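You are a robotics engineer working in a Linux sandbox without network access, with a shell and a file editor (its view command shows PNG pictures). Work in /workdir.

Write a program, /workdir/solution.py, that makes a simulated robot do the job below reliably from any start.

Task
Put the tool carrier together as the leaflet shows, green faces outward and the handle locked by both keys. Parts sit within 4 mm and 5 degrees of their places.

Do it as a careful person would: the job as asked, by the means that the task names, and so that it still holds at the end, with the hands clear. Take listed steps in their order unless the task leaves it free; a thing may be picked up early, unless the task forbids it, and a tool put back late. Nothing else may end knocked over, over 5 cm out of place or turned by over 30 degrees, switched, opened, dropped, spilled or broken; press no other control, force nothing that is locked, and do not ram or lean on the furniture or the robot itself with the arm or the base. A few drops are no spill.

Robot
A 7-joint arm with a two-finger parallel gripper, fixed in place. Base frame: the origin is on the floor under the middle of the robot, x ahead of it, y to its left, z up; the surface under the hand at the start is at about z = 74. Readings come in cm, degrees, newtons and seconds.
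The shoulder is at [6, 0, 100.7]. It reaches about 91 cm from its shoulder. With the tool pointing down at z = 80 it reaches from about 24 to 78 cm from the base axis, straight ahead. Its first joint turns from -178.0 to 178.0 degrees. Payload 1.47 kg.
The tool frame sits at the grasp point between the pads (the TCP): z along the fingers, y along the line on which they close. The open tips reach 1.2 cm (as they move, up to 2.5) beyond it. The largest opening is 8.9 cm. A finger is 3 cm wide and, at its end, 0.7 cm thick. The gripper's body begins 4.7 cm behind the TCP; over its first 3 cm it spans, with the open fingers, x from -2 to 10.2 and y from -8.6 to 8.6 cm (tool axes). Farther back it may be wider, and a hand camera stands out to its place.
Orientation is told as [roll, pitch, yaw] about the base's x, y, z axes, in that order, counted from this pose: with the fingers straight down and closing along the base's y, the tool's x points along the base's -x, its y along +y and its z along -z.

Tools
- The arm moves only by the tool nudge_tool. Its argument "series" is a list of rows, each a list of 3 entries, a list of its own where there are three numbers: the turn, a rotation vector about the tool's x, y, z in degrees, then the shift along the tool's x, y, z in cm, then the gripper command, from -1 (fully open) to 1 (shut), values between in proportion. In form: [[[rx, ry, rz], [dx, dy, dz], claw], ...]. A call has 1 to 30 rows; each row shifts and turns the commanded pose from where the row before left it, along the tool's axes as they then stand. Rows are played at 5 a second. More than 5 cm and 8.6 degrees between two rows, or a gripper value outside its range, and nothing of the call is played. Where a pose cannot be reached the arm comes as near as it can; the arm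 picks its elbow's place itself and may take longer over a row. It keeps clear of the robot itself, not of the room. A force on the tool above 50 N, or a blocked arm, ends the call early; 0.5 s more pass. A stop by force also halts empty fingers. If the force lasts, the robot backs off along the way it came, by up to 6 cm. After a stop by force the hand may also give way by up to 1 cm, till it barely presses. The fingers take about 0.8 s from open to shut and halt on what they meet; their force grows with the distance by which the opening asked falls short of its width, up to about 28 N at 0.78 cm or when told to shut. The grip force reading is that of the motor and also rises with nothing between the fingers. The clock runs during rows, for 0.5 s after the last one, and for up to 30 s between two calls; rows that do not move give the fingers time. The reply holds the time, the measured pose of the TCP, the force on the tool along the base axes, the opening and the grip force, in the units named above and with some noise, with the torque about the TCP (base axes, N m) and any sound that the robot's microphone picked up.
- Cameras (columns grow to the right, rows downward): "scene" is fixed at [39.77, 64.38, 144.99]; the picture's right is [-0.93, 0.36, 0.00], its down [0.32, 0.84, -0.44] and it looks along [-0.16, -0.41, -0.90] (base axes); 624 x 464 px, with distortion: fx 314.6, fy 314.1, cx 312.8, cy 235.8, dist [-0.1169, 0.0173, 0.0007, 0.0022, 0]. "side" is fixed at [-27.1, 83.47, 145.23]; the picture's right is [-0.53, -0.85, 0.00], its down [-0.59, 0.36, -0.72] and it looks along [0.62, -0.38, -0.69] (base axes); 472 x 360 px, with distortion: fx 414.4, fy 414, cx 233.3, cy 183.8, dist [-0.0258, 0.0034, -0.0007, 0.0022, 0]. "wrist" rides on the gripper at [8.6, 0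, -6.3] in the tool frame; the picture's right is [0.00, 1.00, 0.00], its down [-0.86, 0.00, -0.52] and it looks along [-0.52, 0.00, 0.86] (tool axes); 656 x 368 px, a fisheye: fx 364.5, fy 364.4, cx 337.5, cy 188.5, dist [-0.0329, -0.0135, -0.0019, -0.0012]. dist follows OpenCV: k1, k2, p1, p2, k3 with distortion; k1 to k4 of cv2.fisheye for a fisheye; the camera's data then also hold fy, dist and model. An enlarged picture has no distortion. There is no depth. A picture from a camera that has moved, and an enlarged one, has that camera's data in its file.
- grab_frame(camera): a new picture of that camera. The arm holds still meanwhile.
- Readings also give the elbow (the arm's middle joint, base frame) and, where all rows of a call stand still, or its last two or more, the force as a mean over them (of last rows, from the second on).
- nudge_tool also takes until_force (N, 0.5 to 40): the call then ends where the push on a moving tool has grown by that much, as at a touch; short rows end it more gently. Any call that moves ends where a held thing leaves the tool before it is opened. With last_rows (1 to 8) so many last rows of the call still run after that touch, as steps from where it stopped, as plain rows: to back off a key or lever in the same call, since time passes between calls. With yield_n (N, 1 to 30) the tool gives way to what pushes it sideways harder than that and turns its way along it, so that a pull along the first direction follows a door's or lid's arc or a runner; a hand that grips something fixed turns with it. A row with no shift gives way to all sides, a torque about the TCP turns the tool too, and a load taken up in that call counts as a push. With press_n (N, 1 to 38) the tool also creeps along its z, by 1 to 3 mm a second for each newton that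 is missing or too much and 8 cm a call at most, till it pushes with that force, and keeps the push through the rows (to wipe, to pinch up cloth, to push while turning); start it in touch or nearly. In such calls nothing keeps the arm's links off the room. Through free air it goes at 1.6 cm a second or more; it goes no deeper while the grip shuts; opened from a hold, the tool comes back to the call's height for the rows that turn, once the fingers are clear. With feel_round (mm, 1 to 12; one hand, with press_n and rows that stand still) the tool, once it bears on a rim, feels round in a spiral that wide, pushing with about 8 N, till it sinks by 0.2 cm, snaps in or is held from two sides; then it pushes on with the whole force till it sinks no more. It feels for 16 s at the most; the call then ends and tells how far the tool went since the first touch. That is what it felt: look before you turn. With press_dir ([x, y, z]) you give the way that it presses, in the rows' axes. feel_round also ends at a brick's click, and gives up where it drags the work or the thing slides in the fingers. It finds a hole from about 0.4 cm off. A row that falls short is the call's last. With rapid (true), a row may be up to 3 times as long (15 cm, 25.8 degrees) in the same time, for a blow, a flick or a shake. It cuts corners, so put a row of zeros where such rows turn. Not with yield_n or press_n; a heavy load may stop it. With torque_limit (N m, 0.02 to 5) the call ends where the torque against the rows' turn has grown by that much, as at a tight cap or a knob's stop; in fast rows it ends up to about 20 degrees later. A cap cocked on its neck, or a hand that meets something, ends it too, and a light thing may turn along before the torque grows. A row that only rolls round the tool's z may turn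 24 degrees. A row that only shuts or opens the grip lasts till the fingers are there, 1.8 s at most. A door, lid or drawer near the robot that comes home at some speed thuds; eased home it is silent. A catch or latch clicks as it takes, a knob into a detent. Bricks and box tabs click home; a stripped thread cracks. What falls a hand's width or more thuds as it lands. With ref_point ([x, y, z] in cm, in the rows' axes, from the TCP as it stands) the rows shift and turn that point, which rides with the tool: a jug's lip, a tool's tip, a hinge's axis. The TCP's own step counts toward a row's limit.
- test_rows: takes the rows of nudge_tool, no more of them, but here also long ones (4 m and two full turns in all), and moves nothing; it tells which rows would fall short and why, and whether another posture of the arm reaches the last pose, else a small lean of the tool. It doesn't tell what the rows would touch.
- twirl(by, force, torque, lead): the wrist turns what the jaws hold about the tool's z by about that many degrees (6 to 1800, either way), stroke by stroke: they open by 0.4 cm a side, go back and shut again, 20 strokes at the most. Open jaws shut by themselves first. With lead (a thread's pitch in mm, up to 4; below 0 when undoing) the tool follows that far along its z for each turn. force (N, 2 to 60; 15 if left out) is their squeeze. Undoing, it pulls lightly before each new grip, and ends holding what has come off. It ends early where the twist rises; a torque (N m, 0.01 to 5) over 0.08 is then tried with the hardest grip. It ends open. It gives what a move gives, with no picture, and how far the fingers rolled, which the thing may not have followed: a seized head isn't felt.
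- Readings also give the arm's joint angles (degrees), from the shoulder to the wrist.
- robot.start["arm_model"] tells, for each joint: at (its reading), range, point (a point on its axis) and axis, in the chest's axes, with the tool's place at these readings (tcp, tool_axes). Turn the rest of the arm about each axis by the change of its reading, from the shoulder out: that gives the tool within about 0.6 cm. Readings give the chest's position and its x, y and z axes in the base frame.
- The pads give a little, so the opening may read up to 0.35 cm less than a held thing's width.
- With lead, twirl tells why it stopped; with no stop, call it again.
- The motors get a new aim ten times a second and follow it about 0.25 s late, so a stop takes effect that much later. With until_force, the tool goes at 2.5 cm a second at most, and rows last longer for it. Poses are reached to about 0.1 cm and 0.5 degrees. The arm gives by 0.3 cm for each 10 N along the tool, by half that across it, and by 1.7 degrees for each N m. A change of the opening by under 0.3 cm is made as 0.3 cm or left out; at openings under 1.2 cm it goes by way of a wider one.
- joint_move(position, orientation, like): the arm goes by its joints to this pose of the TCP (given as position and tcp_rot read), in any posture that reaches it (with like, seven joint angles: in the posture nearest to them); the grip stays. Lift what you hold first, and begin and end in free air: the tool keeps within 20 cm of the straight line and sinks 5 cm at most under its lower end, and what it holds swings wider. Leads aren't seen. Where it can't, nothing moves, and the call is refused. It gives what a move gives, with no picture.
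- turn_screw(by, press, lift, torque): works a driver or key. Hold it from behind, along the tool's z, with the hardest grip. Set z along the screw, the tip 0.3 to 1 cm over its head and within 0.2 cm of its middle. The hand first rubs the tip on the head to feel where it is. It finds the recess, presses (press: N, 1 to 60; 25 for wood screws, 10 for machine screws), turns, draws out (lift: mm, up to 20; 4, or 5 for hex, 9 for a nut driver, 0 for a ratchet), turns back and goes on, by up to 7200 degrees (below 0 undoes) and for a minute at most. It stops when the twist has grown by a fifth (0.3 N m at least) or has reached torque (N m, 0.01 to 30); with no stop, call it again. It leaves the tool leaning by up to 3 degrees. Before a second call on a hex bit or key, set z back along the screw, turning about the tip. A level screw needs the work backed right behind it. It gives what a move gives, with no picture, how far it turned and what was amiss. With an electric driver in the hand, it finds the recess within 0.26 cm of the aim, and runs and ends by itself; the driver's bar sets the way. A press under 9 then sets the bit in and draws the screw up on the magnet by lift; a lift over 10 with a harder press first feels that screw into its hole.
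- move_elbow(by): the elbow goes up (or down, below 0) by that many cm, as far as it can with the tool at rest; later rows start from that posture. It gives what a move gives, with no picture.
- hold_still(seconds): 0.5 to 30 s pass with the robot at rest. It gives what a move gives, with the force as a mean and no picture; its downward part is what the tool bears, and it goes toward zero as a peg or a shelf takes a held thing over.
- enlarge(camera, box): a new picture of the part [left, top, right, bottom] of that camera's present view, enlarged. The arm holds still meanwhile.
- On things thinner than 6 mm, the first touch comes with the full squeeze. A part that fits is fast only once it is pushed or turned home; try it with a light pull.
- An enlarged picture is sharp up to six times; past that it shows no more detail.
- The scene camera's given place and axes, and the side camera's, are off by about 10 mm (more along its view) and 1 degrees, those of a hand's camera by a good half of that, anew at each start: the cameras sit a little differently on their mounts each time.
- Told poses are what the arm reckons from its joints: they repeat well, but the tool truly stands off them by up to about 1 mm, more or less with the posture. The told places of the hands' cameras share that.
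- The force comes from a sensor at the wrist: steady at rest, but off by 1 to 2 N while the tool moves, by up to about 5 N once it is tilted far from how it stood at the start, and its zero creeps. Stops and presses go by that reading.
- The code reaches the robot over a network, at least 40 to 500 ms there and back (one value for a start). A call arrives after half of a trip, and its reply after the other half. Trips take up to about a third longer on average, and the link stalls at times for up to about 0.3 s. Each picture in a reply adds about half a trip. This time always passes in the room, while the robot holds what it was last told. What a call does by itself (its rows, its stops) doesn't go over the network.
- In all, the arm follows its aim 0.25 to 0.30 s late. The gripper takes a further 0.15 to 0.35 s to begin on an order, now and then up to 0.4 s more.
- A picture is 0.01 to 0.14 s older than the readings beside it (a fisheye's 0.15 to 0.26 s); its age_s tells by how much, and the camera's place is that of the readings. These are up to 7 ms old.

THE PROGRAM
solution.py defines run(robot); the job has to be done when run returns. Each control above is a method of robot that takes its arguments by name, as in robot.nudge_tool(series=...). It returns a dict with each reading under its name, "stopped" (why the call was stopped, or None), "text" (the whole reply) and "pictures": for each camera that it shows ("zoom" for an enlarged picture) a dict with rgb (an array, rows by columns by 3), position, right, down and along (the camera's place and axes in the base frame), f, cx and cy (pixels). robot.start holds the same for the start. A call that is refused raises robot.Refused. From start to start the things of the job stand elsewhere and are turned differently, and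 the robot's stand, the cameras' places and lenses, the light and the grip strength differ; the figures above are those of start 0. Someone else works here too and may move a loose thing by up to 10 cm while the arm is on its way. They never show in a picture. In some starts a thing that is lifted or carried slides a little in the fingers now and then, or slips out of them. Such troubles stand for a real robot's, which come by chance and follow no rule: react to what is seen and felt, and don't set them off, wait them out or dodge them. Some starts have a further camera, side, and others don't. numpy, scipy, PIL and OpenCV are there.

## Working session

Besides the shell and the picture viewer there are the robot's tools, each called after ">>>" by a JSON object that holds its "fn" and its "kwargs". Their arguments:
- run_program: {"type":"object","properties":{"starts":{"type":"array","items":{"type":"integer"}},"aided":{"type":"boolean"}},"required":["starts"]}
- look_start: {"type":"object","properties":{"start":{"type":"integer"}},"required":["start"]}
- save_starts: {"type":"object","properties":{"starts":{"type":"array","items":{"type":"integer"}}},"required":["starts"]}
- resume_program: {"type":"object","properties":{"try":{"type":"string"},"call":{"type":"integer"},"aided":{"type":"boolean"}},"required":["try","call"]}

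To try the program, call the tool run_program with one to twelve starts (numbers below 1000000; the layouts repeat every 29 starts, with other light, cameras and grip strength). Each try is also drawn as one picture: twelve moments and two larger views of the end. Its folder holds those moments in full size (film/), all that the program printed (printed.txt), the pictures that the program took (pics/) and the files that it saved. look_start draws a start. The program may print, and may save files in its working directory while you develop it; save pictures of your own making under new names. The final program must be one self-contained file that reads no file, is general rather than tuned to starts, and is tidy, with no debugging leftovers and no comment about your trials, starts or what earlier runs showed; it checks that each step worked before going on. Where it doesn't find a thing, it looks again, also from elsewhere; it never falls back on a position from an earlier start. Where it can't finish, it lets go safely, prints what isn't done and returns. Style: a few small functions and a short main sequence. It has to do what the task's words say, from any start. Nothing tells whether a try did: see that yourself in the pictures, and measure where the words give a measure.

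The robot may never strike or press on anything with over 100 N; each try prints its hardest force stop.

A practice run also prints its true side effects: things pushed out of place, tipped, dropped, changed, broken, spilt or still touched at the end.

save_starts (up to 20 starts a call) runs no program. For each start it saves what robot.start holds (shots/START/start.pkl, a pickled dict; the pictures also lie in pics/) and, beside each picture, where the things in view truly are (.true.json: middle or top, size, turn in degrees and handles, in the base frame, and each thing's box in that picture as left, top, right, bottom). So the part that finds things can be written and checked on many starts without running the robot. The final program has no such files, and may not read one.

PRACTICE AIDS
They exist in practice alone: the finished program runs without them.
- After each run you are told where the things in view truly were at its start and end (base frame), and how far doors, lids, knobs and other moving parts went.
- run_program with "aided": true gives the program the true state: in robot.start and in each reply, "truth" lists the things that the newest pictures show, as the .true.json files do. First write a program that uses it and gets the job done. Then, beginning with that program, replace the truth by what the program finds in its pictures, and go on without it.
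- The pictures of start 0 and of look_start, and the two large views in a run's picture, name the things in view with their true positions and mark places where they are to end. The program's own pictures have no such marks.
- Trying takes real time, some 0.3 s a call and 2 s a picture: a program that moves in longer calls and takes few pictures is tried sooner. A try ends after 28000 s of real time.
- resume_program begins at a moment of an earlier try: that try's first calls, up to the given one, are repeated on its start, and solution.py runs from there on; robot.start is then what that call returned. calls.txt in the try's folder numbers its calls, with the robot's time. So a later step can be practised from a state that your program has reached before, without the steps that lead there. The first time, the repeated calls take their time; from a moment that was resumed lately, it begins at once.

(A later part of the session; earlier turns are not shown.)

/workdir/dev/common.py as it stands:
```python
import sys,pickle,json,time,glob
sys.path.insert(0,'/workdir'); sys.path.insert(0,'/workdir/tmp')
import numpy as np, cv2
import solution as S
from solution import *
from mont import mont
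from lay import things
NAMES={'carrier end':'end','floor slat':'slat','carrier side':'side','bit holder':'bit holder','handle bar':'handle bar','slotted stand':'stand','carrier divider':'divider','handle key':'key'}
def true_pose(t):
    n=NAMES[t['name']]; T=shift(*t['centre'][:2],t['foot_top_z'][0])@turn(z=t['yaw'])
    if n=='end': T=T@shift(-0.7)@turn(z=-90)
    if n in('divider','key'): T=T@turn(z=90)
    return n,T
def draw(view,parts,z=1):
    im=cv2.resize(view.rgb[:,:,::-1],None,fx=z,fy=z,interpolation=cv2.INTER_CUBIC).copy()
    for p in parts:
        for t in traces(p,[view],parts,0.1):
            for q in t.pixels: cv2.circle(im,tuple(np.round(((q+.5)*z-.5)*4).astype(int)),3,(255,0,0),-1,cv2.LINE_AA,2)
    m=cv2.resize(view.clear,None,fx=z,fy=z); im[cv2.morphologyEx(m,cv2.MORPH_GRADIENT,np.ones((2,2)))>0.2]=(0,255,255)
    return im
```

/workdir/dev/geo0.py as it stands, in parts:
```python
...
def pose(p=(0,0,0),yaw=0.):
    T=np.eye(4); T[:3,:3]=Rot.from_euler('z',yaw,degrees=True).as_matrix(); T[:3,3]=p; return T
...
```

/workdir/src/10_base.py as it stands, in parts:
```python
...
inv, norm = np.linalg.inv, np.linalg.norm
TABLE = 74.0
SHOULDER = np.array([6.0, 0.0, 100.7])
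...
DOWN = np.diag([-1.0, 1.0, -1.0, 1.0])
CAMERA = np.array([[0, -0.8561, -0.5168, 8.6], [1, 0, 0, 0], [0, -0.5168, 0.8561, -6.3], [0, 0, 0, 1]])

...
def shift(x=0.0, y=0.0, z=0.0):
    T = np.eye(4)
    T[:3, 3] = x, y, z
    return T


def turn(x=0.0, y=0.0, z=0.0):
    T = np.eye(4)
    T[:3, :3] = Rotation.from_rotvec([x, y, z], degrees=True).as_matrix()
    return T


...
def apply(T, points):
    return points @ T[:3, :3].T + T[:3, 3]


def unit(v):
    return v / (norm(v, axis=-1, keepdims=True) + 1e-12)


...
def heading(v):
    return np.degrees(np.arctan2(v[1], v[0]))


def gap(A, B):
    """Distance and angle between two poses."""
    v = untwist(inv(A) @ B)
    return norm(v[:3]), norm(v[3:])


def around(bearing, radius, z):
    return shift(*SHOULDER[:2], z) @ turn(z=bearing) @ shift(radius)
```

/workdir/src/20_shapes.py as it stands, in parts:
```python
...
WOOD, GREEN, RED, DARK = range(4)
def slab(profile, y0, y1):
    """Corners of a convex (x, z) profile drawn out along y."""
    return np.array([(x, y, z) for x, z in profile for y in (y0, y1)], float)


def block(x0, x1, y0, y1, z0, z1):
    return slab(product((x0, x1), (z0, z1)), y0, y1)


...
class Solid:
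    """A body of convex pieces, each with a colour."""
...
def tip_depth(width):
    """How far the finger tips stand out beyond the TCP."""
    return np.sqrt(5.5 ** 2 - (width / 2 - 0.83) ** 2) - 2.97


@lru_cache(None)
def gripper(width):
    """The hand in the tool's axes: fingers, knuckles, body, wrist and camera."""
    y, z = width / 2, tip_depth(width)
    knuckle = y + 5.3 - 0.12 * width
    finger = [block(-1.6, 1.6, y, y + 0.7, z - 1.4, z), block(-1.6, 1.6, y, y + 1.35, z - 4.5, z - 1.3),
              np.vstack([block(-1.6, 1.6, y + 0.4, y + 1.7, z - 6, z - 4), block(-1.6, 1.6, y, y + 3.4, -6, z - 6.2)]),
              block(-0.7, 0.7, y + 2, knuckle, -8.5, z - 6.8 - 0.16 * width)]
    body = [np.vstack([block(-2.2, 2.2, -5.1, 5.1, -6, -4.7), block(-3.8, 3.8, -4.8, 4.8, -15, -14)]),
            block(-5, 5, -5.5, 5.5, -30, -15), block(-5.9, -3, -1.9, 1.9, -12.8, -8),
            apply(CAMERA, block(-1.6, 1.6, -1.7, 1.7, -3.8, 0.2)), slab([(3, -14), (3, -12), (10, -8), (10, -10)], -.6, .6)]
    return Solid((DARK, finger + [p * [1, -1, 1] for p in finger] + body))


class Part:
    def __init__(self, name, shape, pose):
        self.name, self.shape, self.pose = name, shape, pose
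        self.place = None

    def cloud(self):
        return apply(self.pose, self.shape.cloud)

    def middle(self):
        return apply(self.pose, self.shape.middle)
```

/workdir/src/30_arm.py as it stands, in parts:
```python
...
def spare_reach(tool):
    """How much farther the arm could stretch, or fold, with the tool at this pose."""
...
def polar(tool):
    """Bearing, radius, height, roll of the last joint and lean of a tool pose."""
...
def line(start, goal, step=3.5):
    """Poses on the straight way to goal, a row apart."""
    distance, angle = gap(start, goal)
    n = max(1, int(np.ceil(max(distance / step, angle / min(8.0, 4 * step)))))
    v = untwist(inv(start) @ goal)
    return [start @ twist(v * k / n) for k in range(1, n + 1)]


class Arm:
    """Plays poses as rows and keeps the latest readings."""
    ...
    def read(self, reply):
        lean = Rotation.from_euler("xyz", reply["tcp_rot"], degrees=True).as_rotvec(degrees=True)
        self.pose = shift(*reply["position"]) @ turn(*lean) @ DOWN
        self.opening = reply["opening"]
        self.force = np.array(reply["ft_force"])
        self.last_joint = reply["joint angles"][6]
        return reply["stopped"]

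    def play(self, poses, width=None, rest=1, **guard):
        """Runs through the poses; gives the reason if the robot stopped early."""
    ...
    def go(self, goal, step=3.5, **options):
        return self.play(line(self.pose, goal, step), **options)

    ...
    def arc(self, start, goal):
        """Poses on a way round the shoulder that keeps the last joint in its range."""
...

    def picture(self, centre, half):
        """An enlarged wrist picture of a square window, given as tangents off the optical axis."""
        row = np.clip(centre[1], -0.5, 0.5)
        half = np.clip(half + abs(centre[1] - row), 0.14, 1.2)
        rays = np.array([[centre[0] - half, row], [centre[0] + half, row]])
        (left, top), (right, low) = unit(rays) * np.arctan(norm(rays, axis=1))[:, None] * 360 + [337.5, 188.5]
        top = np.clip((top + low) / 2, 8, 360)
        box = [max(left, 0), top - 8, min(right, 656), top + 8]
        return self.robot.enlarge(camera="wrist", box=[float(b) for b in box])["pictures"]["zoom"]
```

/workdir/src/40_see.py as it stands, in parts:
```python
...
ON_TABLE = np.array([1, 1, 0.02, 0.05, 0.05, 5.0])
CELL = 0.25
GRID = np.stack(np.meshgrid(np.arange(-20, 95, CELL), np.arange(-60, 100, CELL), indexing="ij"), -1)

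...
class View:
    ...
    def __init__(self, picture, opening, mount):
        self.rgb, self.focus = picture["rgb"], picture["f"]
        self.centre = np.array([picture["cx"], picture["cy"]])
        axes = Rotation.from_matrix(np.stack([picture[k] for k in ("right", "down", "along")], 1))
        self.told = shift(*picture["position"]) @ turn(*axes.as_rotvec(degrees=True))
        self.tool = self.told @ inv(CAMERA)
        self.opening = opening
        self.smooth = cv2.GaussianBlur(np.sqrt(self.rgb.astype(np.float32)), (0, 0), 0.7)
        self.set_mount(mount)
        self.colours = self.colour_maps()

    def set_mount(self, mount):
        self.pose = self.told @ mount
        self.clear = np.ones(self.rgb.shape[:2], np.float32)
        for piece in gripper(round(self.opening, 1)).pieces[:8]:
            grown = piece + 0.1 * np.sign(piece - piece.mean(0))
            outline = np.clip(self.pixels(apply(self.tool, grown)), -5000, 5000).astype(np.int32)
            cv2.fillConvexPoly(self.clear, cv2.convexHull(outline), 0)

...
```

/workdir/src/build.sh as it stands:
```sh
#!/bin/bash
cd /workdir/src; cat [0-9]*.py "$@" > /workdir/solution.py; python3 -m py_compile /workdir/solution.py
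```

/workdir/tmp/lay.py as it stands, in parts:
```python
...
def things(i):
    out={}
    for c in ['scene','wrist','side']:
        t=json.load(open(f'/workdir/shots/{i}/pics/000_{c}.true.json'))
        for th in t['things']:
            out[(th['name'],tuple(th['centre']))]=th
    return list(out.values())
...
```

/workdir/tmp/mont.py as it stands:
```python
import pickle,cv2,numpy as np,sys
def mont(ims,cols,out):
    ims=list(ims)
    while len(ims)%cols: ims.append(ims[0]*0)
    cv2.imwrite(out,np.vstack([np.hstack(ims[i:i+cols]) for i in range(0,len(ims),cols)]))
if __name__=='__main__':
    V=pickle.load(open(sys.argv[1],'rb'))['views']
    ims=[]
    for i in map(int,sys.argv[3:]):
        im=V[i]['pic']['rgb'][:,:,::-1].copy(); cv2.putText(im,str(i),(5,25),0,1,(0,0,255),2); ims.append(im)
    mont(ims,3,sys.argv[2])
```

View /workdir/tmp/m.png

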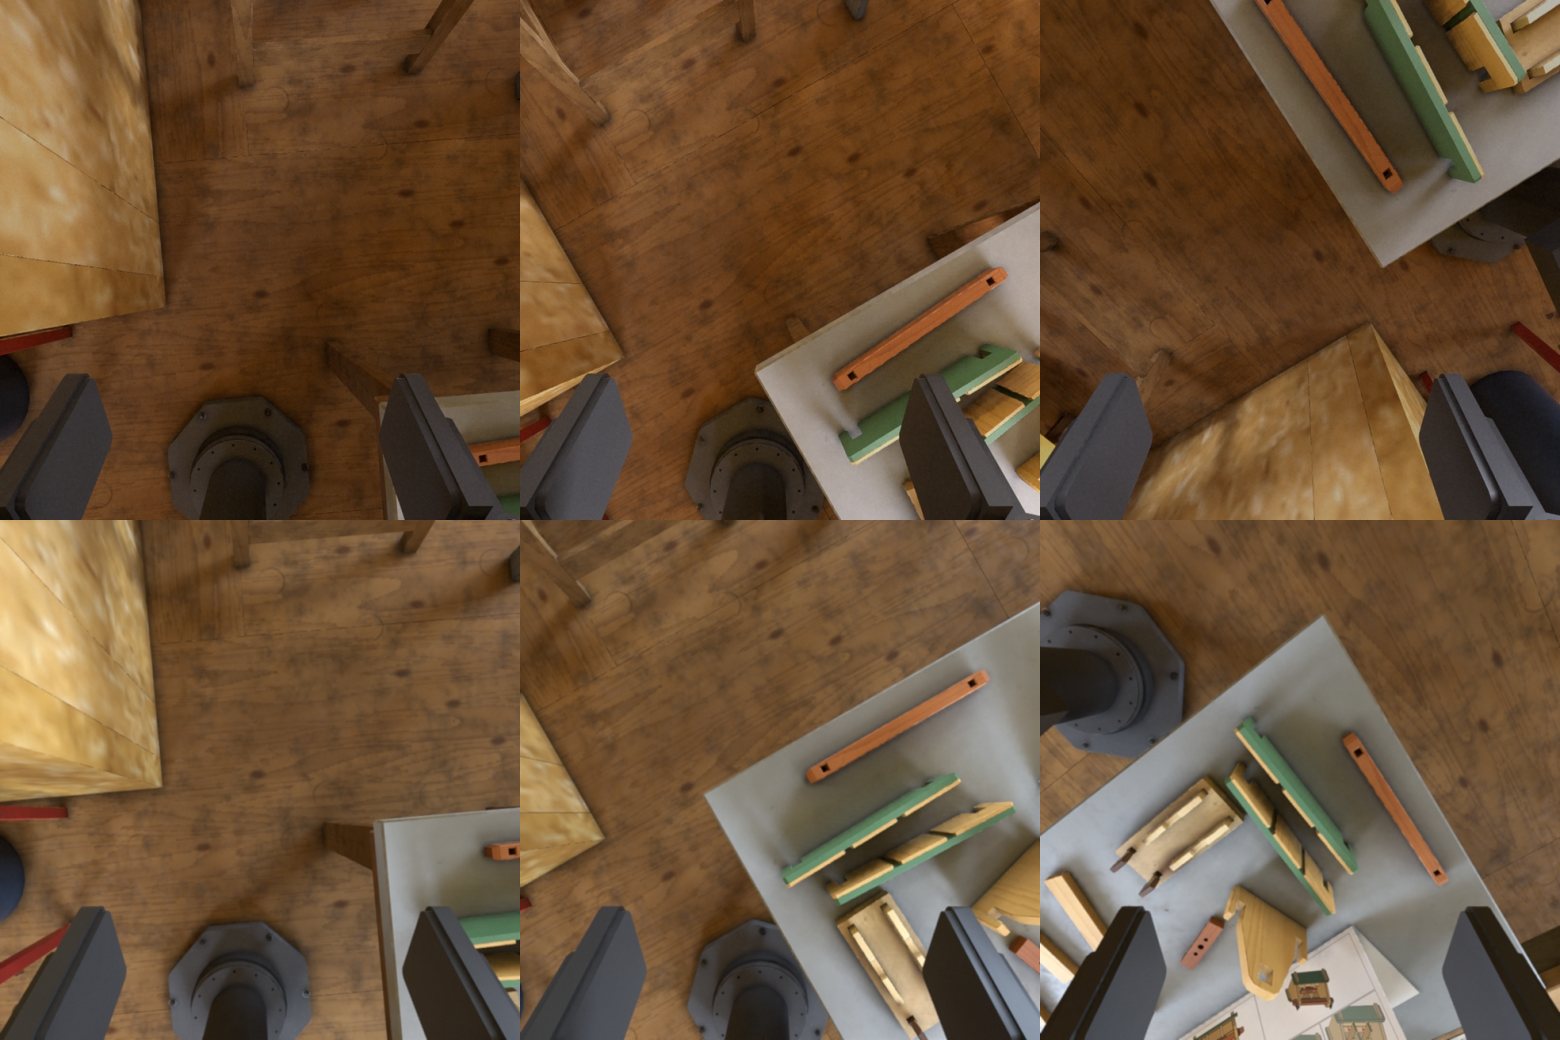

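```bash
cd /workdir && ls runs runs/00[3-7]*/ | head -80; ls tmp | head -80; python3 -c "
import sys; sys.path.insert(0,'tmp')
from lay import things
for t in things(0): print(t['name'],t['centre'],t['size'],t['yaw'])"
```

```text
runs:
003_start2
004_start2
005_start2
006_start2
007_start2
008_start0
008_start1
008_start2
008_start3
008_start4
008_start5
008_start6
008_start7
008_start8
008_start9

runs/003_start2/:
calls.txt
film
film.png
pics
printed.txt
solution.py

runs/004_start2/:
calls.txt
film
film.png
leaf0.png
leaf1.png
leaf2.png
pics
printed.txt
solution.py

runs/005_start2/:
calls.txt
film
film.png
pics
printed.txt
solution.py

runs/006_start2/:
calls.txt
film
film.png
pics
printed.txt
solution.py
views.pkl

runs/007_start2/:
calls.txt
film
film.png
pics
printed.txt
solution.py
views.pkl
a.png
a.txt
b.png
b.txt
det0.pkl
det1.pkl
det2.pkl
det3.pkl
det4.pkl
det5.pkl
det6.pkl
det7.pkl
det8.pkl
det9.pkl
lay.py
lay0.png
lay1.png
lay2.png
lib0.py
m.png
mont.py
ov0.png
ov1.png
ov10.png
ov11.png
ov12.png
ov13.png
ov14.png
ov15.png
ov16.png
ov17.png
ov18.png
ov19.png
ov2.png
ov20.png
ov21.png
ov3.png
ov4.png
ov5.png
ov6.png
ov7.png
ov8.png
ov9.png
scenes0.png
scenes1.png
scenes2.png
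scenes3.png
top0.png
top1.png
top2.png
top3.png
top4.png
top5.png
top6.png
top7.png
top8.png
top9.png
carrier end [33.3, 57.9, 81.5] [2.8, 13.6, 15.0] -47.0
carrier end [57.6, 35.9, 81.5] [2.8, 13.6, 15.0] -138.0
floor slat [47.7, 54.7, 74.7] [17.1, 3.0, 1.4] 54.0
floor slat [51.4, 45.2, 74.7] [17.1, 3.0, 1.4] 48.0
floor slat [51.0, 17.9, 74.7] [17.1, 3.0, 1.4] -40.0
carrier side [31.4, 69.1, 77.2] [22.8, 1.2, 6.4] 61.0
carrier divider [21.4, 45.0, 76.4] [0.8, 10.0, 3.8] 61.0
handle key [29.1, 40.8, 77.3] [0.8, 2.4, 5.6] 61.0
carrier side [19.4, 67.8, 77.2] [22.8, 1.2, 6.4] -127.0
carrier divider [23.8, 49.2, 76.4] [0.8, 10.0, 3.8] 61.0
handle key [31.5, 45.0, 77.3] [0.8, 2.4, 5.6] 61.0
bit holder [38.1, 34.5, 74.8] [10.0, 2.4, 1.6] -141.0
handle bar [16.9, 76.4, 75.1] [25.6, 1.8, 2.2] 50.0
slotted stand [24.7, 46.0, 74.9] [16.8, 7.6, 1.9] -29.0
```

```bash
cd /workdir/src && cat > hooks_hand.py <<'EOF'
import pickle
def run(robot):
    arm=Arm(robot); out=[]
    sc=robot.start['pictures']['scene']
    al=np.array(sc['along']); P=np.array(sc['position'])
    c=P+38*al
    z=unit(np.array([*(c-SHOULDER)[:2],0])); z=unit(z-al*(z@al))
    for name,y,widths in (('side',al,[3]),('back',np.cross(z,al),[0.8,3,5]),('front',-np.cross(z,al),[0.8])):
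        T=np.eye(4); T[:3,1]=y; T[:3,2]=z; T[:3,0]=np.cross(y,z); T[:3,3]=c+z*8
        if name=='side': T[:3,3]-=T[:3,0]*3
        arm.go(T); arm.go(T,rest=3)
        for w in widths:
            arm.play([],w,rest=6)
            p=robot.enlarge(camera='scene',box=[312-130,235-130,312+130,235+130])['pictures']['zoom']
            print(name,w,np.round(gap(T,arm.pose),2),arm.opening,p['f'],p['rgb'].shape)
            out.append(dict(pic=p,tool=arm.pose,opening=arm.opening))
    pickle.dump(dict(views=out),open('views.pkl','wb'))
EOF
./build.sh hooks_hand.py
```

```text
(no output)
```

>>> {"fn": "run_program", "kwargs": {"starts": [0], "aided": true}}

```text
start 0: the program ran to its end; ended at 36 s after 16 calls; force stops 0; side effects: none; picture: runs/009_start0/film.png
truly, at the start (base frame, cm): carrier end middle [33.3, 57.9, 81.5], turned -47.0 degrees; carrier end middle [57.6, 35.9, 81.5], turned -138.0 degrees; floor slat middle [47.7, 54.7, 74.7], turned 54.0 degrees; floor slat middle [51.4, 45.2, 74.7], turned 48.0 degrees; floor slat middle [51.0, 17.9, 74.7], turned -40.0 degrees; carrier side middle [31.4, 69.1, 77.2], turned 61.0 degrees; carrier divider middle [21.4, 45.0, 76.4], turned 61.0 degrees; handle key middle [29.1, 40.8, 77.3], turned 61.0 degrees; carrier side middle [19.4, 67.8, 77.2], turned -127.0 degrees; carrier divider middle [23.8, 49.2, 76.4], turned 61.0 degrees; handle key middle [31.5, 45.0, 77.3], turned 61.0 degrees; bit holder middle [38.1, 34.5, 74.8], turned -141.0 degrees; handle bar middle [16.9, 76.4, 75.1], turned 50.0 degrees; slotted stand middle [24.7, 46.0, 74.9], turned -29.0 degrees
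truly, at the end (base frame, cm): carrier end middle [33.3, 57.9, 81.5], turned -47.0 degrees; carrier end middle [57.6, 35.9, 81.5], turned -138.0 degrees; floor slat middle [47.7, 54.7, 74.7], turned 54.0 degrees; floor slat middle [51.4, 45.2, 74.7], turned 48.0 degrees; floor slat middle [51.0, 17.9, 74.7], turned -40.0 degrees; carrier side middle [31.4, 69.1, 77.2], turned 61.0 degrees; carrier divider middle [21.4, 45.0, 76.4], turned 61.0 degrees; handle key middle [29.1, 40.8, 77.3], turned 61.0 degrees; carrier side middle [19.4, 67.8, 77.2], turned -127.0 degrees; carrier divider middle [23.8, 49.2, 76.4], turned 61.0 degrees; handle key middle [31.5, 45.0, 77.3], turned 61.0 degrees; bit holder middle [38.1, 34.5, 74.8], turned -141.0 degrees; handle bar middle [16.9, 76.4, 75.1], turned 50.0 degrees; slotted stand middle [24.7, 46.0, 74.9], turned -29.0 degrees; carrier leaflet middle [59.5, 76.2, 87.3], turned -47.0 degrees
side 3 [0.05 0.18] 3.03 529.9 (458, 624, 3)
back 0.8 [0.04 0.41] 0.87 529.9 (458, 624, 3)
back 3 [0.04 0.41] 2.97 529.9 (458, 624, 3)
back 5 [0.04 0.41] 4.95 529.9 (458, 624, 3)
front 0.8 [ 0.03 11.18] 0.72 529.9 (458, 624, 3)
```

```bash
cd /workdir/dev && cat > h0.py <<'EOF'
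from common import *
V=pickle.load(open('../runs/009_start0/views.pkl','rb'))['views']
def pr(p,P):
    d=P-p['position']; z=d@p['along']; return np.stack([p['f']*(d@p['right'])/z+p['cx'],p['f']*(d@p['down'])/z+p['cy']],-1)
ims=[]
for k,ax in ((0,0),(1,1),(2,1)):
    v=V[k]; R=30
    A,Z=np.meshgrid(np.arange(-10 if ax==0 else -10,15 if ax==0 else 10,1/R),np.arange(-24,5,1/R))
    P=np.zeros((*A.shape,3)); P[...,ax]=A; P[...,2]=Z
    uv=pr(v['pic'],apply(v['tool'],P)).astype(np.float32)
    im=cv2.remap(v['pic']['rgb'][:,:,::-1].copy(),uv[...,0],uv[...,1],cv2.INTER_CUBIC)
    im=(255*(im/255.)**0.55).astype(np.uint8)
    for a in range(-10,15,2):
        x=int((a+10)*R); cv2.line(im,(x,0),(x,im.shape[0]),(0,0,255) if a==0 else (0,200,255),1); cv2.putText(im,str(a),(x+2,12),0,.45,(255,0,0))
    for z in range(-24,5,2):
        y=int((z+24)*R); cv2.line(im,(0,y),(im.shape[1],y),(0,0,255) if z==0 else (0,200,255),1); cv2.putText(im,str(z),(2,y-2),0,.45,(255,0,0))
    ims.append(im)
cv2.imwrite('../tmp/m.png',np.hstack(ims))
EOF
python3 h0.py
```

```text
(no output)
```

View /workdir/tmp/m.png

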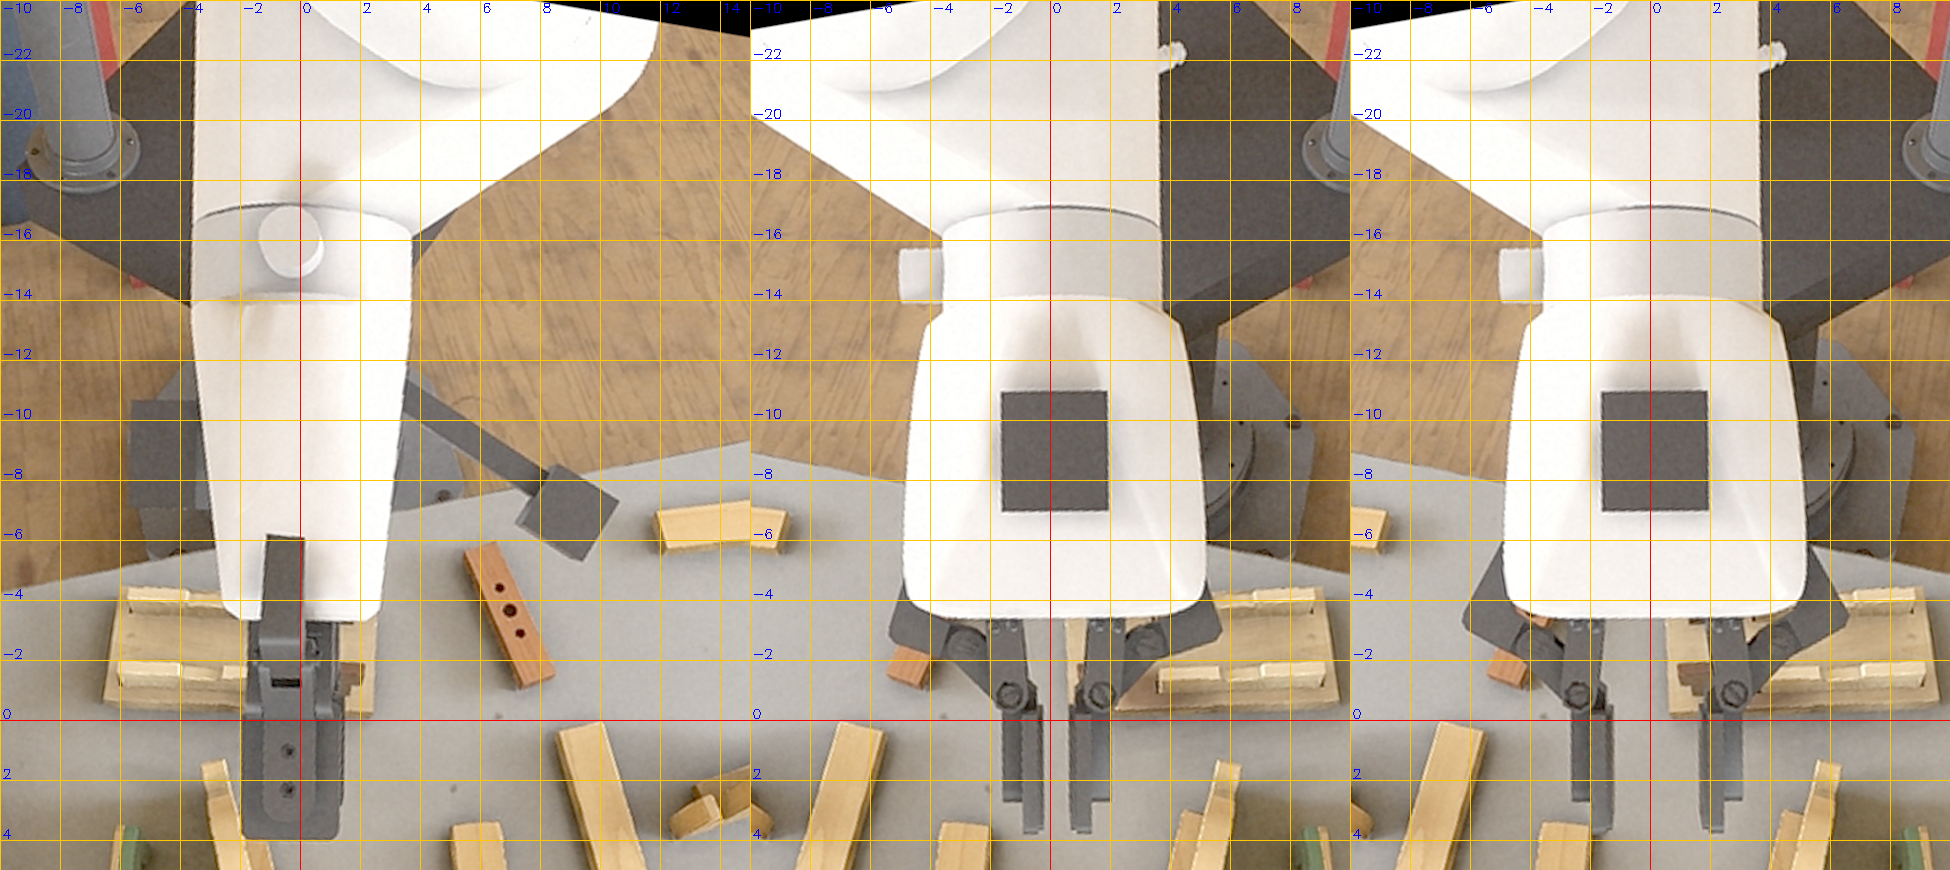

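```bash
cd /workdir/src && python3 - <<'EOF'
import re
s=open('20_shapes.py').read()
a=s.index('@lru_cache(None)\ndef gripper'); b=s.index('class Part:')
s=s[:a]+'''@lru_cache(None)
def gripper(width):
    """The hand in the tool's axes: fingers, knuckles, body, wrist and camera."""
    y, z = width / 2, tip_depth(width)
    knuckle = y + 5.25 - 0.13 * width
    finger = [block(-1.55, 1.55, y, y + 0.7, z - 1.2, z), block(-1.55, 1.55, y, y + 1.5, z - 4.4, z - 1.05),
              np.vstack([block(-1.55, 1.55, y + 0.3, y + 1.7, z - 6, z - 4), block(-1.55, 1.55, y, y + 3.2, -6, z - 5.9)]),
              block(-0.65, 0.65, y + 2, knuckle, -7.5, z - 6.2 - 0.12 * width)]
    body = [np.vstack([block(-2.5, 2.5, -5.1, 5.1, -6, -4.7), block(-3.75, 3.75, -4.6, 4.6, -15, -14)]),
            block(-3.8, 3.8, -5.2, 5.2, -30, -15), block(-5.6, -3, -1.6, 1.6, -12, -8.3),
            slab([(7.2, -7.7), (8.5, -9.8), (10.75, -8.55), (9.5, -6.5)], -1.25, 1.25),
            slab([(3, -12.7), (3, -11.4), (8, -8.6), (8, -9.5)], -0.5, 0.5)]
    return Solid((DARK, finger + [p * [1, -1, 1] for p in finger] + body))


'''+s[b:]
open('20_shapes.py','w').write(s)
s=open('30_arm.py').read()
a=s.index('    def picture(')
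s=s[:a]+'''    def picture(self, width):
        """The middle of the wrist camera's view, this many pixels wide and free of distortion."""
        box = [337 - width // 2, 0, 337 + width // 2, 368]
        return self.robot.enlarge(camera="wrist", box=box)["pictures"]["zoom"]


'''
open('30_arm.py','w').write(s)
s=open('10_base.py').read()
s=s.replace('-0.5168, 8.6], [1, 0, 0, 0], [0, -0.5168, 0.8561, -6.3]','-0.5168, 8.635], [1, 0, 0, 0], [0, -0.5168, 0.8561, -6.32]')
open('10_base.py','w').write(s)
s=open('40_see.py').read()
s=s.replace('''        self.clear = np.ones(self.rgb.shape[:2], np.float32)
''','''        self.clear = self.framed.astype(np.float32)
''').replace('''        self.opening = opening
        self.smooth''','''        self.opening = opening
        rays = (np.indices(self.rgb.shape[:2])[::-1].transpose(1, 2, 0) - self.centre) / self.focus
        self.framed = abs(unit(rays)[..., 1] * np.arctan(norm(rays, axis=2))) < np.radians(HALF_VIEW)
        self.smooth''').replace('CELL = 0.25\n','HALF_VIEW = 29.0\nCELL = 0.4\n')
open('40_see.py','w').write(s)
EOF
cat > hooks_survey.py <<'EOF'
import pickle
def aimed(target, roll, pitch, height):
    tool = shift(*target[:3,3]) @ turn(z=heading(target[:2,3]-SHOULDER[:2])+roll+180) @ DOWN @ turn(y=pitch)
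    cam = tool @ CAMERA
    return shift(*(target[:3,3]-cam[:3,3]-cam[:3,2]*(height/-cam[2,2]))) @ tool
TOUR=[(b,66,0,31,47) for b in range(100,-60,-22)]+[(b,46,-90,14,46) for b in (-35,0,35,70)]+[(b,50,90,14,46) for b in (75,45,15,-15)]
def run(robot):
    arm=Arm(robot); out=[]
    arm.go(shift(z=113-arm.pose[2,3])@arm.pose)
    log=open('log.txt','w')
    for b,r,roll,pitch,h in TOUR:
        goal=aimed(around(b,r,TABLE),roll,pitch,h)
        s=arm.play(arm.arc(arm.pose,goal),rest=2)
        pic=arm.picture(500)
        print(b,np.round(goal[:3,3],1),np.round(gap(goal,arm.pose),2),round(spare_reach(goal),1),s,arm.last_joint,pic['f'],pic['cx'],pic['cy'],pic['rgb'].shape,file=log)
        out.append(dict(pic=pic,tool=arm.pose,opening=arm.opening))
    pickle.dump(dict(views=out),open('views.pkl','wb'))
EOF
./build.sh hooks_survey.py; cd ../dev; python3 -c "
from common import *
for b,r,roll,pitch,h in TOUR:
    g=aimed(around(b,r,TABLE),roll,pitch,h); print(polar(g).round(0),round(spare_reach(g),1),end=' | ')"
```

```text
[100.  62. 111.  -0.  -0. -31.] 14.0 | [ 78.  62. 111.  -0.  -0. -31.] 14.0 | [ 56.  62. 111.   0.   0. -31.] 14.0 | [ 34.  62. 111.  -0.  -0. -31.] 14.0 | [ 12.  62. 111.   0.   0. -31.] 14.0 | [-10.  62. 111.   0.   0. -31.] 14.0 | [-32.  62. 111.  -0.  -0. -31.] 14.0 | [-54.  62. 111.  -0.  -0. -31.] 14.0 | [-44.  47. 112. -81. -14.  -2.] 13.0 | [ -9.  47. 112. -81. -14.  -2.] 13.0 | [ 26.  47. 112. -81. -14.  -2.] 13.0 | [ 61.  47. 112. -81. -14.  -2.] 13.0 | [ 83.  51. 112.  82.  14.  -2.] 10.0 | [ 53.  51. 112.  82.  14.  -2.] 10.0 | [ 23.  51. 112.  82.  14.  -2.] 10.0 | [ -7.  51. 112.  82.  14.  -2.] 10.0 | 
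```

```bash
cd /workdir/src && sed -i 's/(b,66,0,31,47)/(b,69,0,31,47)/' hooks_survey.py && ./build.sh hooks_survey.py
```

```text
(no output)
```

>>> {"fn": "run_program", "kwargs": {"starts": [0,3,4,12,18,23,28], "aided": true}}

```text
start 0: the program ran to its end; ended at 63 s after 33 calls; force stops 0; side effects: none; picture: runs/010_start0/film.png
truly, at the start (base frame, cm): carrier end middle [33.3, 57.9, 81.5], turned -47.0 degrees; carrier end middle [57.6, 35.9, 81.5], turned -138.0 degrees; floor slat middle [47.7, 54.7, 74.7], turned 54.0 degrees; floor slat middle [51.4, 45.2, 74.7], turned 48.0 degrees; floor slat middle [51.0, 17.9, 74.7], turned -40.0 degrees; carrier side middle [31.4, 69.1, 77.2], turned 61.0 degrees; carrier divider middle [21.4, 45.0, 76.4], turned 61.0 degrees; handle key middle [29.1, 40.8, 77.3], turned 61.0 degrees; carrier side middle [19.4, 67.8, 77.2], turned -127.0 degrees; carrier divider middle [23.8, 49.2, 76.4], turned 61.0 degrees; handle key middle [31.5, 45.0, 77.3], turned 61.0 degrees; bit holder middle [38.1, 34.5, 74.8], turned -141.0 degrees; handle bar middle [16.9, 76.4, 75.1], turned 50.0 degrees; slotted stand middle [24.7, 46.0, 74.9], turned -29.0 degrees
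truly, at the end (base frame, cm): carrier end middle [33.3, 57.9, 81.5], turned -47.0 degrees; carrier end middle [57.6, 35.9, 81.5], turned -138.0 degrees; floor slat middle [47.7, 54.7, 74.7], turned 54.0 degrees; floor slat middle [51.4, 45.2, 74.7], turned 48.0 degrees; floor slat middle [51.0, 17.9, 74.7], turned -40.0 degrees; carrier side middle [31.4, 69.1, 77.2], turned 61.0 degrees; carrier divider middle [21.4, 45.0, 76.4], turned 61.0 degrees; handle key middle [29.1, 40.8, 77.3], turned 61.0 degrees; carrier side middle [19.4, 67.8, 77.2], turned -127.0 degrees; carrier divider middle [23.8, 49.2, 76.4], turned 61.0 degrees; handle key middle [31.5, 45.0, 77.3], turned 61.0 degrees; bit holder middle [38.1, 34.5, 74.8], turned -141.0 degrees; handle bar middle [16.9, 76.4, 75.1], turned 50.0 degrees; walnut rail middle [68.0, 12.1, 74.9], turned 44.0 degrees; walnut rail middle [73.7, 6.5, 74.9], turned 46.0 degrees; walnut rail middle [79.4, 0.8, 74.9], turned 45.0 degrees

start 3: the program ran to its end; ended at 57 s after 33 calls; force stops 0; side effects: none; picture: runs/010_start3/film.png
truly, at the start (base frame, cm): carrier end middle [56.7, 12.1, 81.5], turned -83.0 degrees; carrier end middle [58.3, -25.5, 81.5], turned -164.0 degrees; floor slat middle [38.8, -10.8, 74.7], turned -26.0 degrees; floor slat middle [41.5, -21.7, 74.7], turned -12.0 degrees; floor slat middle [39.0, -34.6, 74.7], turned 26.0 degrees; carrier side middle [49.7, 22.6, 77.2], turned 9.0 degrees; carrier divider middle [37.4, 12.6, 76.4], turned -2.0 degrees; handle key middle [37.1, 3.8, 77.3], turned -2.0 degrees; carrier side middle [43.5, 28.1, 77.2], turned -178.0 degrees; carrier divider middle [42.2, 12.5, 76.4], turned -2.0 degrees; handle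 key middle [41.9, 3.7, 77.3], turned -2.0 degrees; bit holder middle [58.9, 0.1, 74.8], turned -143.0 degrees; handle bar middle [47.8, 35.5, 75.1], turned 4.0 degrees; slotted stand middle [39.7, 10.2, 74.9], turned -92.0 degrees
truly, at the end (base frame, cm): carrier end middle [56.7, 12.1, 81.5], turned -83.0 degrees; carrier end middle [58.3, -25.5, 81.5], turned -164.0 degrees; floor slat middle [38.8, -10.8, 74.7], turned -26.0 degrees; floor slat middle [41.5, -21.7, 74.7], turned -12.0 degrees; floor slat middle [39.0, -34.6, 74.7], turned 26.0 degrees; carrier side middle [49.7, 22.6, 77.2], turned 9.0 degrees; carrier divider middle [37.4, 12.6, 76.4], turned -2.0 degrees; handle key middle [37.1, 3.8, 77.3], turned -2.0 degrees; carrier side middle [43.5, 28.1, 77.2], turned -178.0 degrees; carrier divider middle [42.2, 12.5, 76.4], turned -2.0 degrees; handle key middle [41.9, 3.7, 77.3], turned -2.0 degrees; bit holder middle [58.9, 0.1, 74.8], turned -143.0 degrees; handle bar middle [47.8, 35.5, 75.1], turned 4.0 degrees; carrier leaflet middle [77.0, 3.0, 87.3], turned -95.0 degrees; slotted stand middle [39.7, 10.2, 74.9], turned -92.0 degrees

start 4: the program ran to its end; ended at 64 s after 33 calls; force stops 0; side effects: none; picture: runs/010_start4/film.png
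truly, at the start (base frame, cm): carrier end middle [55.7, 26.3, 81.5], turned -74.0 degrees; carrier end middle [57.9, -8.9, 81.5], turned 159.0 degrees; floor slat middle [40.6, 3.3, 74.7], turned -17.0 degrees; floor slat middle [38.8, -6.5, 74.7], turned -7.0 degrees; floor slat middle [43.6, -17.0, 74.7], turned -22.0 degrees; carrier side middle [46.1, 36.9, 77.2], turned -2.0 degrees; carrier divider middle [35.2, 27.3, 76.4], turned 3.0 degrees; handle key middle [35.7, 18.5, 77.3], turned 3.0 degrees; carrier side middle [42.2, 42.2, 77.2], turned -178.0 degrees; carrier divider middle [40.0, 27.6, 76.4], turned 3.0 degrees; handle key middle [40.5, 18.8, 77.3], turned 3.0 degrees; bit holder middle [54.1, 14.9, 74.8], turned -69.0 degrees; handle bar middle [52.2, 51.0, 75.1], turned 0.0 degrees; slotted stand middle [37.7, 25.1, 74.9], turned -87.0 degrees; carrier leaflet middle [76.6, 15.9, 87.3], turned -84.0 degrees
truly, at the end (base frame, cm): carrier end middle [55.7, 26.3, 81.5], turned -74.0 degrees; carrier end middle [57.9, -8.9, 81.5], turned 159.0 degrees; floor slat middle [40.6, 3.3, 74.7], turned -17.0 degrees; floor slat middle [38.8, -6.5, 74.7], turned -7.0 degrees; floor slat middle [43.6, -17.0, 74.7], turned -22.0 degrees; carrier side middle [46.1, 36.9, 77.2], turned -2.0 degrees; carrier divider middle [35.2, 27.3, 76.4], turned 3.0 degrees; handle key middle [35.7, 18.5, 77.3], turned 3.0 degrees; carrier side middle [42.2, 42.2, 77.2], turned -178.0 degrees; carrier divider middle [40.0, 27.6, 76.4], turned 3.0 degrees; handle key middle [40.5, 18.8, 77.3], turned 3.0 degrees; bit holder middle [54.1, 14.9, 74.8], turned -69.0 degrees; handle bar middle [52.2, 51.0, 75.1], turned 0.0 degrees; carrier leaflet middle [76.6,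 15.9, 87.3], turned -84.0 degrees; soccer ball middle [81.9, -29.3, 84.2], turned -101.0 degrees

start 12: the program ran to its end; ended at 54 s after 33 calls; force stops 0; side effects: none; picture: runs/010_start12/film.png
truly, at the start (base frame, cm): carrier end middle [32.0, 56.3, 81.5], turned -41.0 degrees; carrier end middle [63.8, 29.9, 81.5], turned -132.0 degrees; floor slat middle [47.0, 23.3, 74.7], turned -139.0 degrees; floor slat middle [40.1, 48.9, 74.7], turned 5.0 degrees; floor slat middle [54.4, 17.6, 74.7], turned 41.0 degrees; carrier side middle [23.9, 63.1, 77.2], turned 46.0 degrees; carrier divider middle [27.5, 37.7, 76.4], turned 49.0 degrees; handle key middle [34.1, 31.9, 77.3], turned 49.0 degrees; carrier side middle [17.7, 65.5, 77.2], turned -129.0 degrees; carrier divider middle [30.7, 41.3, 76.4], turned 49.0 degrees; handle key middle [37.3, 35.5, 77.3], turned 49.0 degrees; bit holder middle [56.0, 10.6, 74.8], turned -146.0 degrees; handle bar middle [14.4, 70.5, 75.1], turned 48.0 degrees; slotted stand middle [30.9, 37.9, 74.9], turned -41.0 degrees
truly, at the end (base frame, cm): carrier end middle [32.0, 56.3, 81.5], turned -41.0 degrees; carrier end middle [63.8, 29.9, 81.5], turned -132.0 degrees; floor slat middle [47.0, 23.3, 74.7], turned -139.0 degrees; floor slat middle [40.1, 48.9, 74.7], turned 5.0 degrees; floor slat middle [54.4, 17.6, 74.7], turned 41.0 degrees; carrier side middle [23.9, 63.1, 77.2], turned 46.0 degrees; carrier divider middle [27.5, 37.7, 76.4], turned 49.0 degrees; handle key middle [34.1, 31.9, 77.3], turned 49.0 degrees; carrier side middle [17.7, 65.5, 77.2], turned -129.0 degrees; carrier divider middle [30.7, 41.3, 76.4], turned 49.0 degrees; handle key middle [37.3,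 35.5, 77.3], turned 49.0 degrees; bit holder middle [56.0, 10.6, 74.8], turned -146.0 degrees; handle bar middle [14.4, 70.5, 75.1], turned 48.0 degrees; walnut rail middle [64.5, 8.6, 74.9], turned 44.0 degrees; walnut rail middle [70.2, 3.0, 74.9], turned 46.0 degrees; walnut rail middle [75.8, -2.7, 74.9], turned 45.0 degrees
truly, parts that move: third grey pliers jaw turns from 0 (shut) to 28 (open) degrees: 13.1 at the start, 13.1 to 13.1 on the way, 13.1 at the end

start 18: the program ran to its end; ended at 51 s after 33 calls; force stops 0; side effects: none; picture: runs/010_start18/film.png
truly, at the start (base frame, cm): carrier end middle [37.3, 50.4, 81.5], turned -47.0 degrees; carrier end middle [70.4, 29.7, 81.5], turned -138.0 degrees; floor slat middle [54.7, 42.1, 74.7], turned 145.0 degrees; floor slat middle [57.7, 25.3, 74.7], turned 40.0 degrees; floor slat middle [55.9, 10.1, 74.7], turned 54.0 degrees; carrier side middle [21.6, 51.6, 77.2], turned 44.0 degrees; carrier divider middle [25.6, 38.2, 76.4], turned 24.0 degrees; handle key middle [29.2, 30.2, 77.3], turned 24.0 degrees; carrier side middle [21.5, 60.2, 77.2], turned -148.0 degrees; carrier divider middle [30.0, 40.2, 76.4], turned 24.0 degrees; handle key middle [33.6, 32.1, 77.3], turned 24.0 degrees; bit holder middle [41.6, 26.9, 74.8], turned 122.0 degrees; handle bar middle [15.2, 63.0, 75.1], turned 47.0 degrees; slotted stand middle [28.8, 37.0, 74.9], turned -66.0 degrees
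truly, at the end (base frame, cm): carrier end middle [37.3, 50.4, 81.5], turned -47.0 degrees; carrier end middle [70.4, 29.7, 81.5], turned -138.0 degrees; floor slat middle [54.7, 42.1, 74.7], turned 145.0 degrees; floor slat middle [57.7, 25.3, 74.7], turned 40.0 degrees; floor slat middle [55.9, 10.1, 74.7], turned 54.0 degrees; carrier side middle [21.6, 51.6, 77.2], turned 44.0 degrees; carrier divider middle [25.6, 38.2, 76.4], turned 24.0 degrees; handle key middle [29.2, 30.2, 77.3], turned 24.0 degrees; carrier side middle [21.5, 60.2, 77.2], turned -148.0 degrees; carrier divider middle [30.0, 40.2, 76.4], turned 24.0 degrees; handle key middle [33.6, 32.1, 77.3], turned 24.0 degrees; bit holder middle [41.6, 26.9, 74.8], turned 122.0 degrees; handle bar middle [15.2, 63.0, 75.1], turned 47.0 degrees; walnut rail middle [68.0, 5.1, 74.9], turned 44.0 degrees; walnut rail middle [73.7, -0.6, 74.9], turned 46.0 degrees; walnut rail middle [79.4, -6.2, 74.9], turned 45.0 degrees

start 23: the program ran to its end; ended at 51 s after 33 calls; force stops 0; side effects: none; picture: runs/010_start23/film.png
truly, at the start (base frame, cm): carrier end middle [27.1, 59.7, 81.5], turned -43.0 degrees; carrier end middle [52.2, 35.2, 81.5], turned -151.0 degrees; floor slat middle [32.1, 42.9, 74.7], turned -46.0 degrees; floor slat middle [26.8, 31.2, 74.7], turned -53.0 degrees; floor slat middle [44.2, 17.3, 74.7], turned 21.0 degrees; carrier side middle [7.3, 59.5, 77.2], turned 34.0 degrees; carrier divider middle [11.9, 48.1, 76.4], turned 43.0 degrees; handle key middle [17.9, 41.6, 77.3], turned 43.0 degrees; carrier side middle [12.4, 73.9, 77.2], turned -126.0 degrees; carrier divider middle [15.5, 51.3, 76.4], turned 43.0 degrees; handle key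 middle [21.4, 44.8, 77.3], turned 43.0 degrees; bit holder middle [47.8, 50.2, 74.8], turned 45.0 degrees; handle bar middle [5.5, 77.6, 75.1], turned -138.0 degrees; slotted stand middle [15.3, 47.9, 74.9], turned -47.0 degrees
truly, at the end (base frame, cm): carrier end middle [27.1, 59.7, 81.5], turned -43.0 degrees; carrier end middle [52.2, 35.2, 81.5], turned -151.0 degrees; floor slat middle [32.1, 42.9, 74.7], turned -46.0 degrees; floor slat middle [26.8, 31.2, 74.7], turned -53.0 degrees; floor slat middle [44.2, 17.3, 74.7], turned 21.0 degrees; carrier side middle [7.3, 59.5, 77.2], turned 34.0 degrees; carrier divider middle [11.9, 48.1, 76.4], turned 43.0 degrees; handle key middle [17.9, 41.6, 77.3], turned 43.0 degrees; carrier side middle [12.4, 73.9, 77.2], turned -126.0 degrees; carrier divider middle [15.5, 51.3, 76.4], turned 43.0 degrees; handle key middle [21.4, 44.8, 77.3], turned 43.0 degrees; bit holder middle [47.8, 50.2, 74.8], turned 45.0 degrees; handle bar middle [5.5, 77.6, 75.1], turned -138.0 degrees; walnut rail middle [65.2, 0.8, 74.9], turned 45.0 degrees; walnut rail middle [59.6, 6.5, 74.9], turned 46.0 degrees; walnut rail middle [53.9, 12.1, 74.9], turned 44.0 degrees

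start 28: the program ran to its end; ended at 60 s after 33 calls; force stops 0; side effects: none; picture: runs/010_start28/film.png
truly, at the start (base frame, cm): carrier end middle [36.0, 63.3, 81.5], turned -80.0 degrees; carrier end middle [66.8, 35.8, 81.5], turned -123.0 degrees; floor slat middle [55.9, 28.1, 74.7], turned -101.0 degrees; floor slat middle [50.8, 52.4, 74.7], turned -129.0 degrees; floor slat middle [60.7, 14.0, 74.7], turned 41.0 degrees; carrier side middle [25.8, 65.3, 77.2], turned 47.0 degrees; carrier divider middle [28.5, 44.3, 76.4], turned 51.0 degrees; handle key middle [35.3, 38.8, 77.3], turned 51.0 degrees; carrier side middle [21.5, 69.5, 77.2], turned -140.0 degrees; carrier divider middle [31.5, 48.1, 76.4], turned 51.0 degrees; handle key middle [38.3, 42.5, 77.3], turned 51.0 degrees; bit holder middle [61.7, 47.4, 74.8], turned -141.0 degrees; handle bar middle [13.3, 71.7, 75.1], turned -121.0 degrees; slotted stand middle [31.9, 44.7, 74.9], turned -39.0 degrees; walnut rail middle [68.0, 12.1, 74.9], turned 44.0 degrees; soccer ball middle [80.2, 43.0, 84.2], turned -61.0 degrees
truly, at the end (base frame, cm): carrier end middle [36.0, 63.3, 81.5], turned -80.0 degrees; carrier end middle [66.8, 35.8, 81.5], turned -123.0 degrees; floor slat middle [55.9, 28.1, 74.7], turned -101.0 degrees; floor slat middle [50.8, 52.4, 74.7], turned -129.0 degrees; floor slat middle [60.7, 14.0, 74.7], turned 41.0 degrees; carrier side middle [25.8, 65.3, 77.2], turned 47.0 degrees; carrier divider middle [28.5, 44.3, 76.4], turned 51.0 degrees; handle key middle [35.3, 38.8, 77.3], turned 51.0 degrees; carrier side middle [21.5, 69.5, 77.2], turned -140.0 degrees; carrier divider middle [31.5, 48.1, 76.4], turned 51.0 degrees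; handle key middle [38.3, 42.5, 77.3], turned 51.0 degrees; bit holder middle [61.7, 47.4, 74.8], turned -141.0 degrees; handle bar middle [13.3, 71.7, 75.1], turned -121.0 degrees; walnut rail middle [68.0, 12.1, 74.9], turned 44.0 degrees; walnut rail middle [73.7, 6.5, 74.9], turned 46.0 degrees; walnut rail middle [79.4, 0.8, 74.9], turned 45.0 degrees
```

```bash
cd /workdir; cat runs/010_start3/log.txt | head -20
```

```text
100 [ -5.3  64.  111.1] [0.12 0.28] 11.5 None 6.0 332.0 328.9 335.8 (656, 656, 3)
78 [ 19.5  63.5 111.1] [0.17 0.14] 11.5 None 4.0 332.0 328.9 335.8 (656, 656, 3)
56 [ 42.3  53.8 111.1] [0.08 0.2 ] 11.5 None 2.2 332.0 328.9 335.8 (656, 656, 3)
34 [ 59.8  36.3 111.1] [0.14 0.1 ] 11.5 None 0.7 332.0 328.9 335.8 (656, 656, 3)
12 [ 69.5  13.5 111.1] [0.16 0.3 ] 11.5 None -1.2 332.0 328.9 335.8 (656, 656, 3)
-10 [ 70.  -11.3 111.1] [0.14 0.14] 11.5 None -3.4 332.0 328.9 335.8 (656, 656, 3)
-32 [ 61.1 -34.4 111.1] [0.05 0.  ] 11.5 None -5.1 332.0 328.9 335.8 (656, 656, 3)
-54 [ 44.2 -52.5 111.1] [0.06 0.1 ] 11.5 None -8.0 332.0 328.9 335.8 (656, 656, 3)
-35 [ 39.5 -32.4 111.8] [0.11 0.22] 13.0 None 91.0 332.0 328.9 335.8 (656, 656, 3)
0 [ 52.   -7.3 111.8] [0.06 0.28] 13.0 None 90.1 332.0 328.9 335.8 (656, 656, 3)
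35 [ 47.9  20.4 111.8] [0.06 0.22] 13.0 None 89.0 332.0 328.9 335.8 (656, 656, 3)
70 [ 28.6  40.7 111.8] [0.13 0.32] 13.0 None 88.0 332.0 328.9 335.8 (656, 656, 3)
75 [ 11.9  50.2 111.8] [0.05 0.2 ] 10.0 None -87.2 332.0 328.9 335.8 (656, 656, 3)
45 [ 36.2  40.5 111.8] [0.09 0.34] 10.0 None -87.9 332.0 328.9 335.8 (656, 656, 3)
15 [ 52.4  20.  111.8] [0.08 0.22] 10.0 None -89.1 332.0 328.9 335.8 (656, 656, 3)
-15 [ 56.2  -5.9 111.8] [0.1  0.33] 10.0 None -89.7 332.0 328.9 335.8 (656, 656, 3)
```

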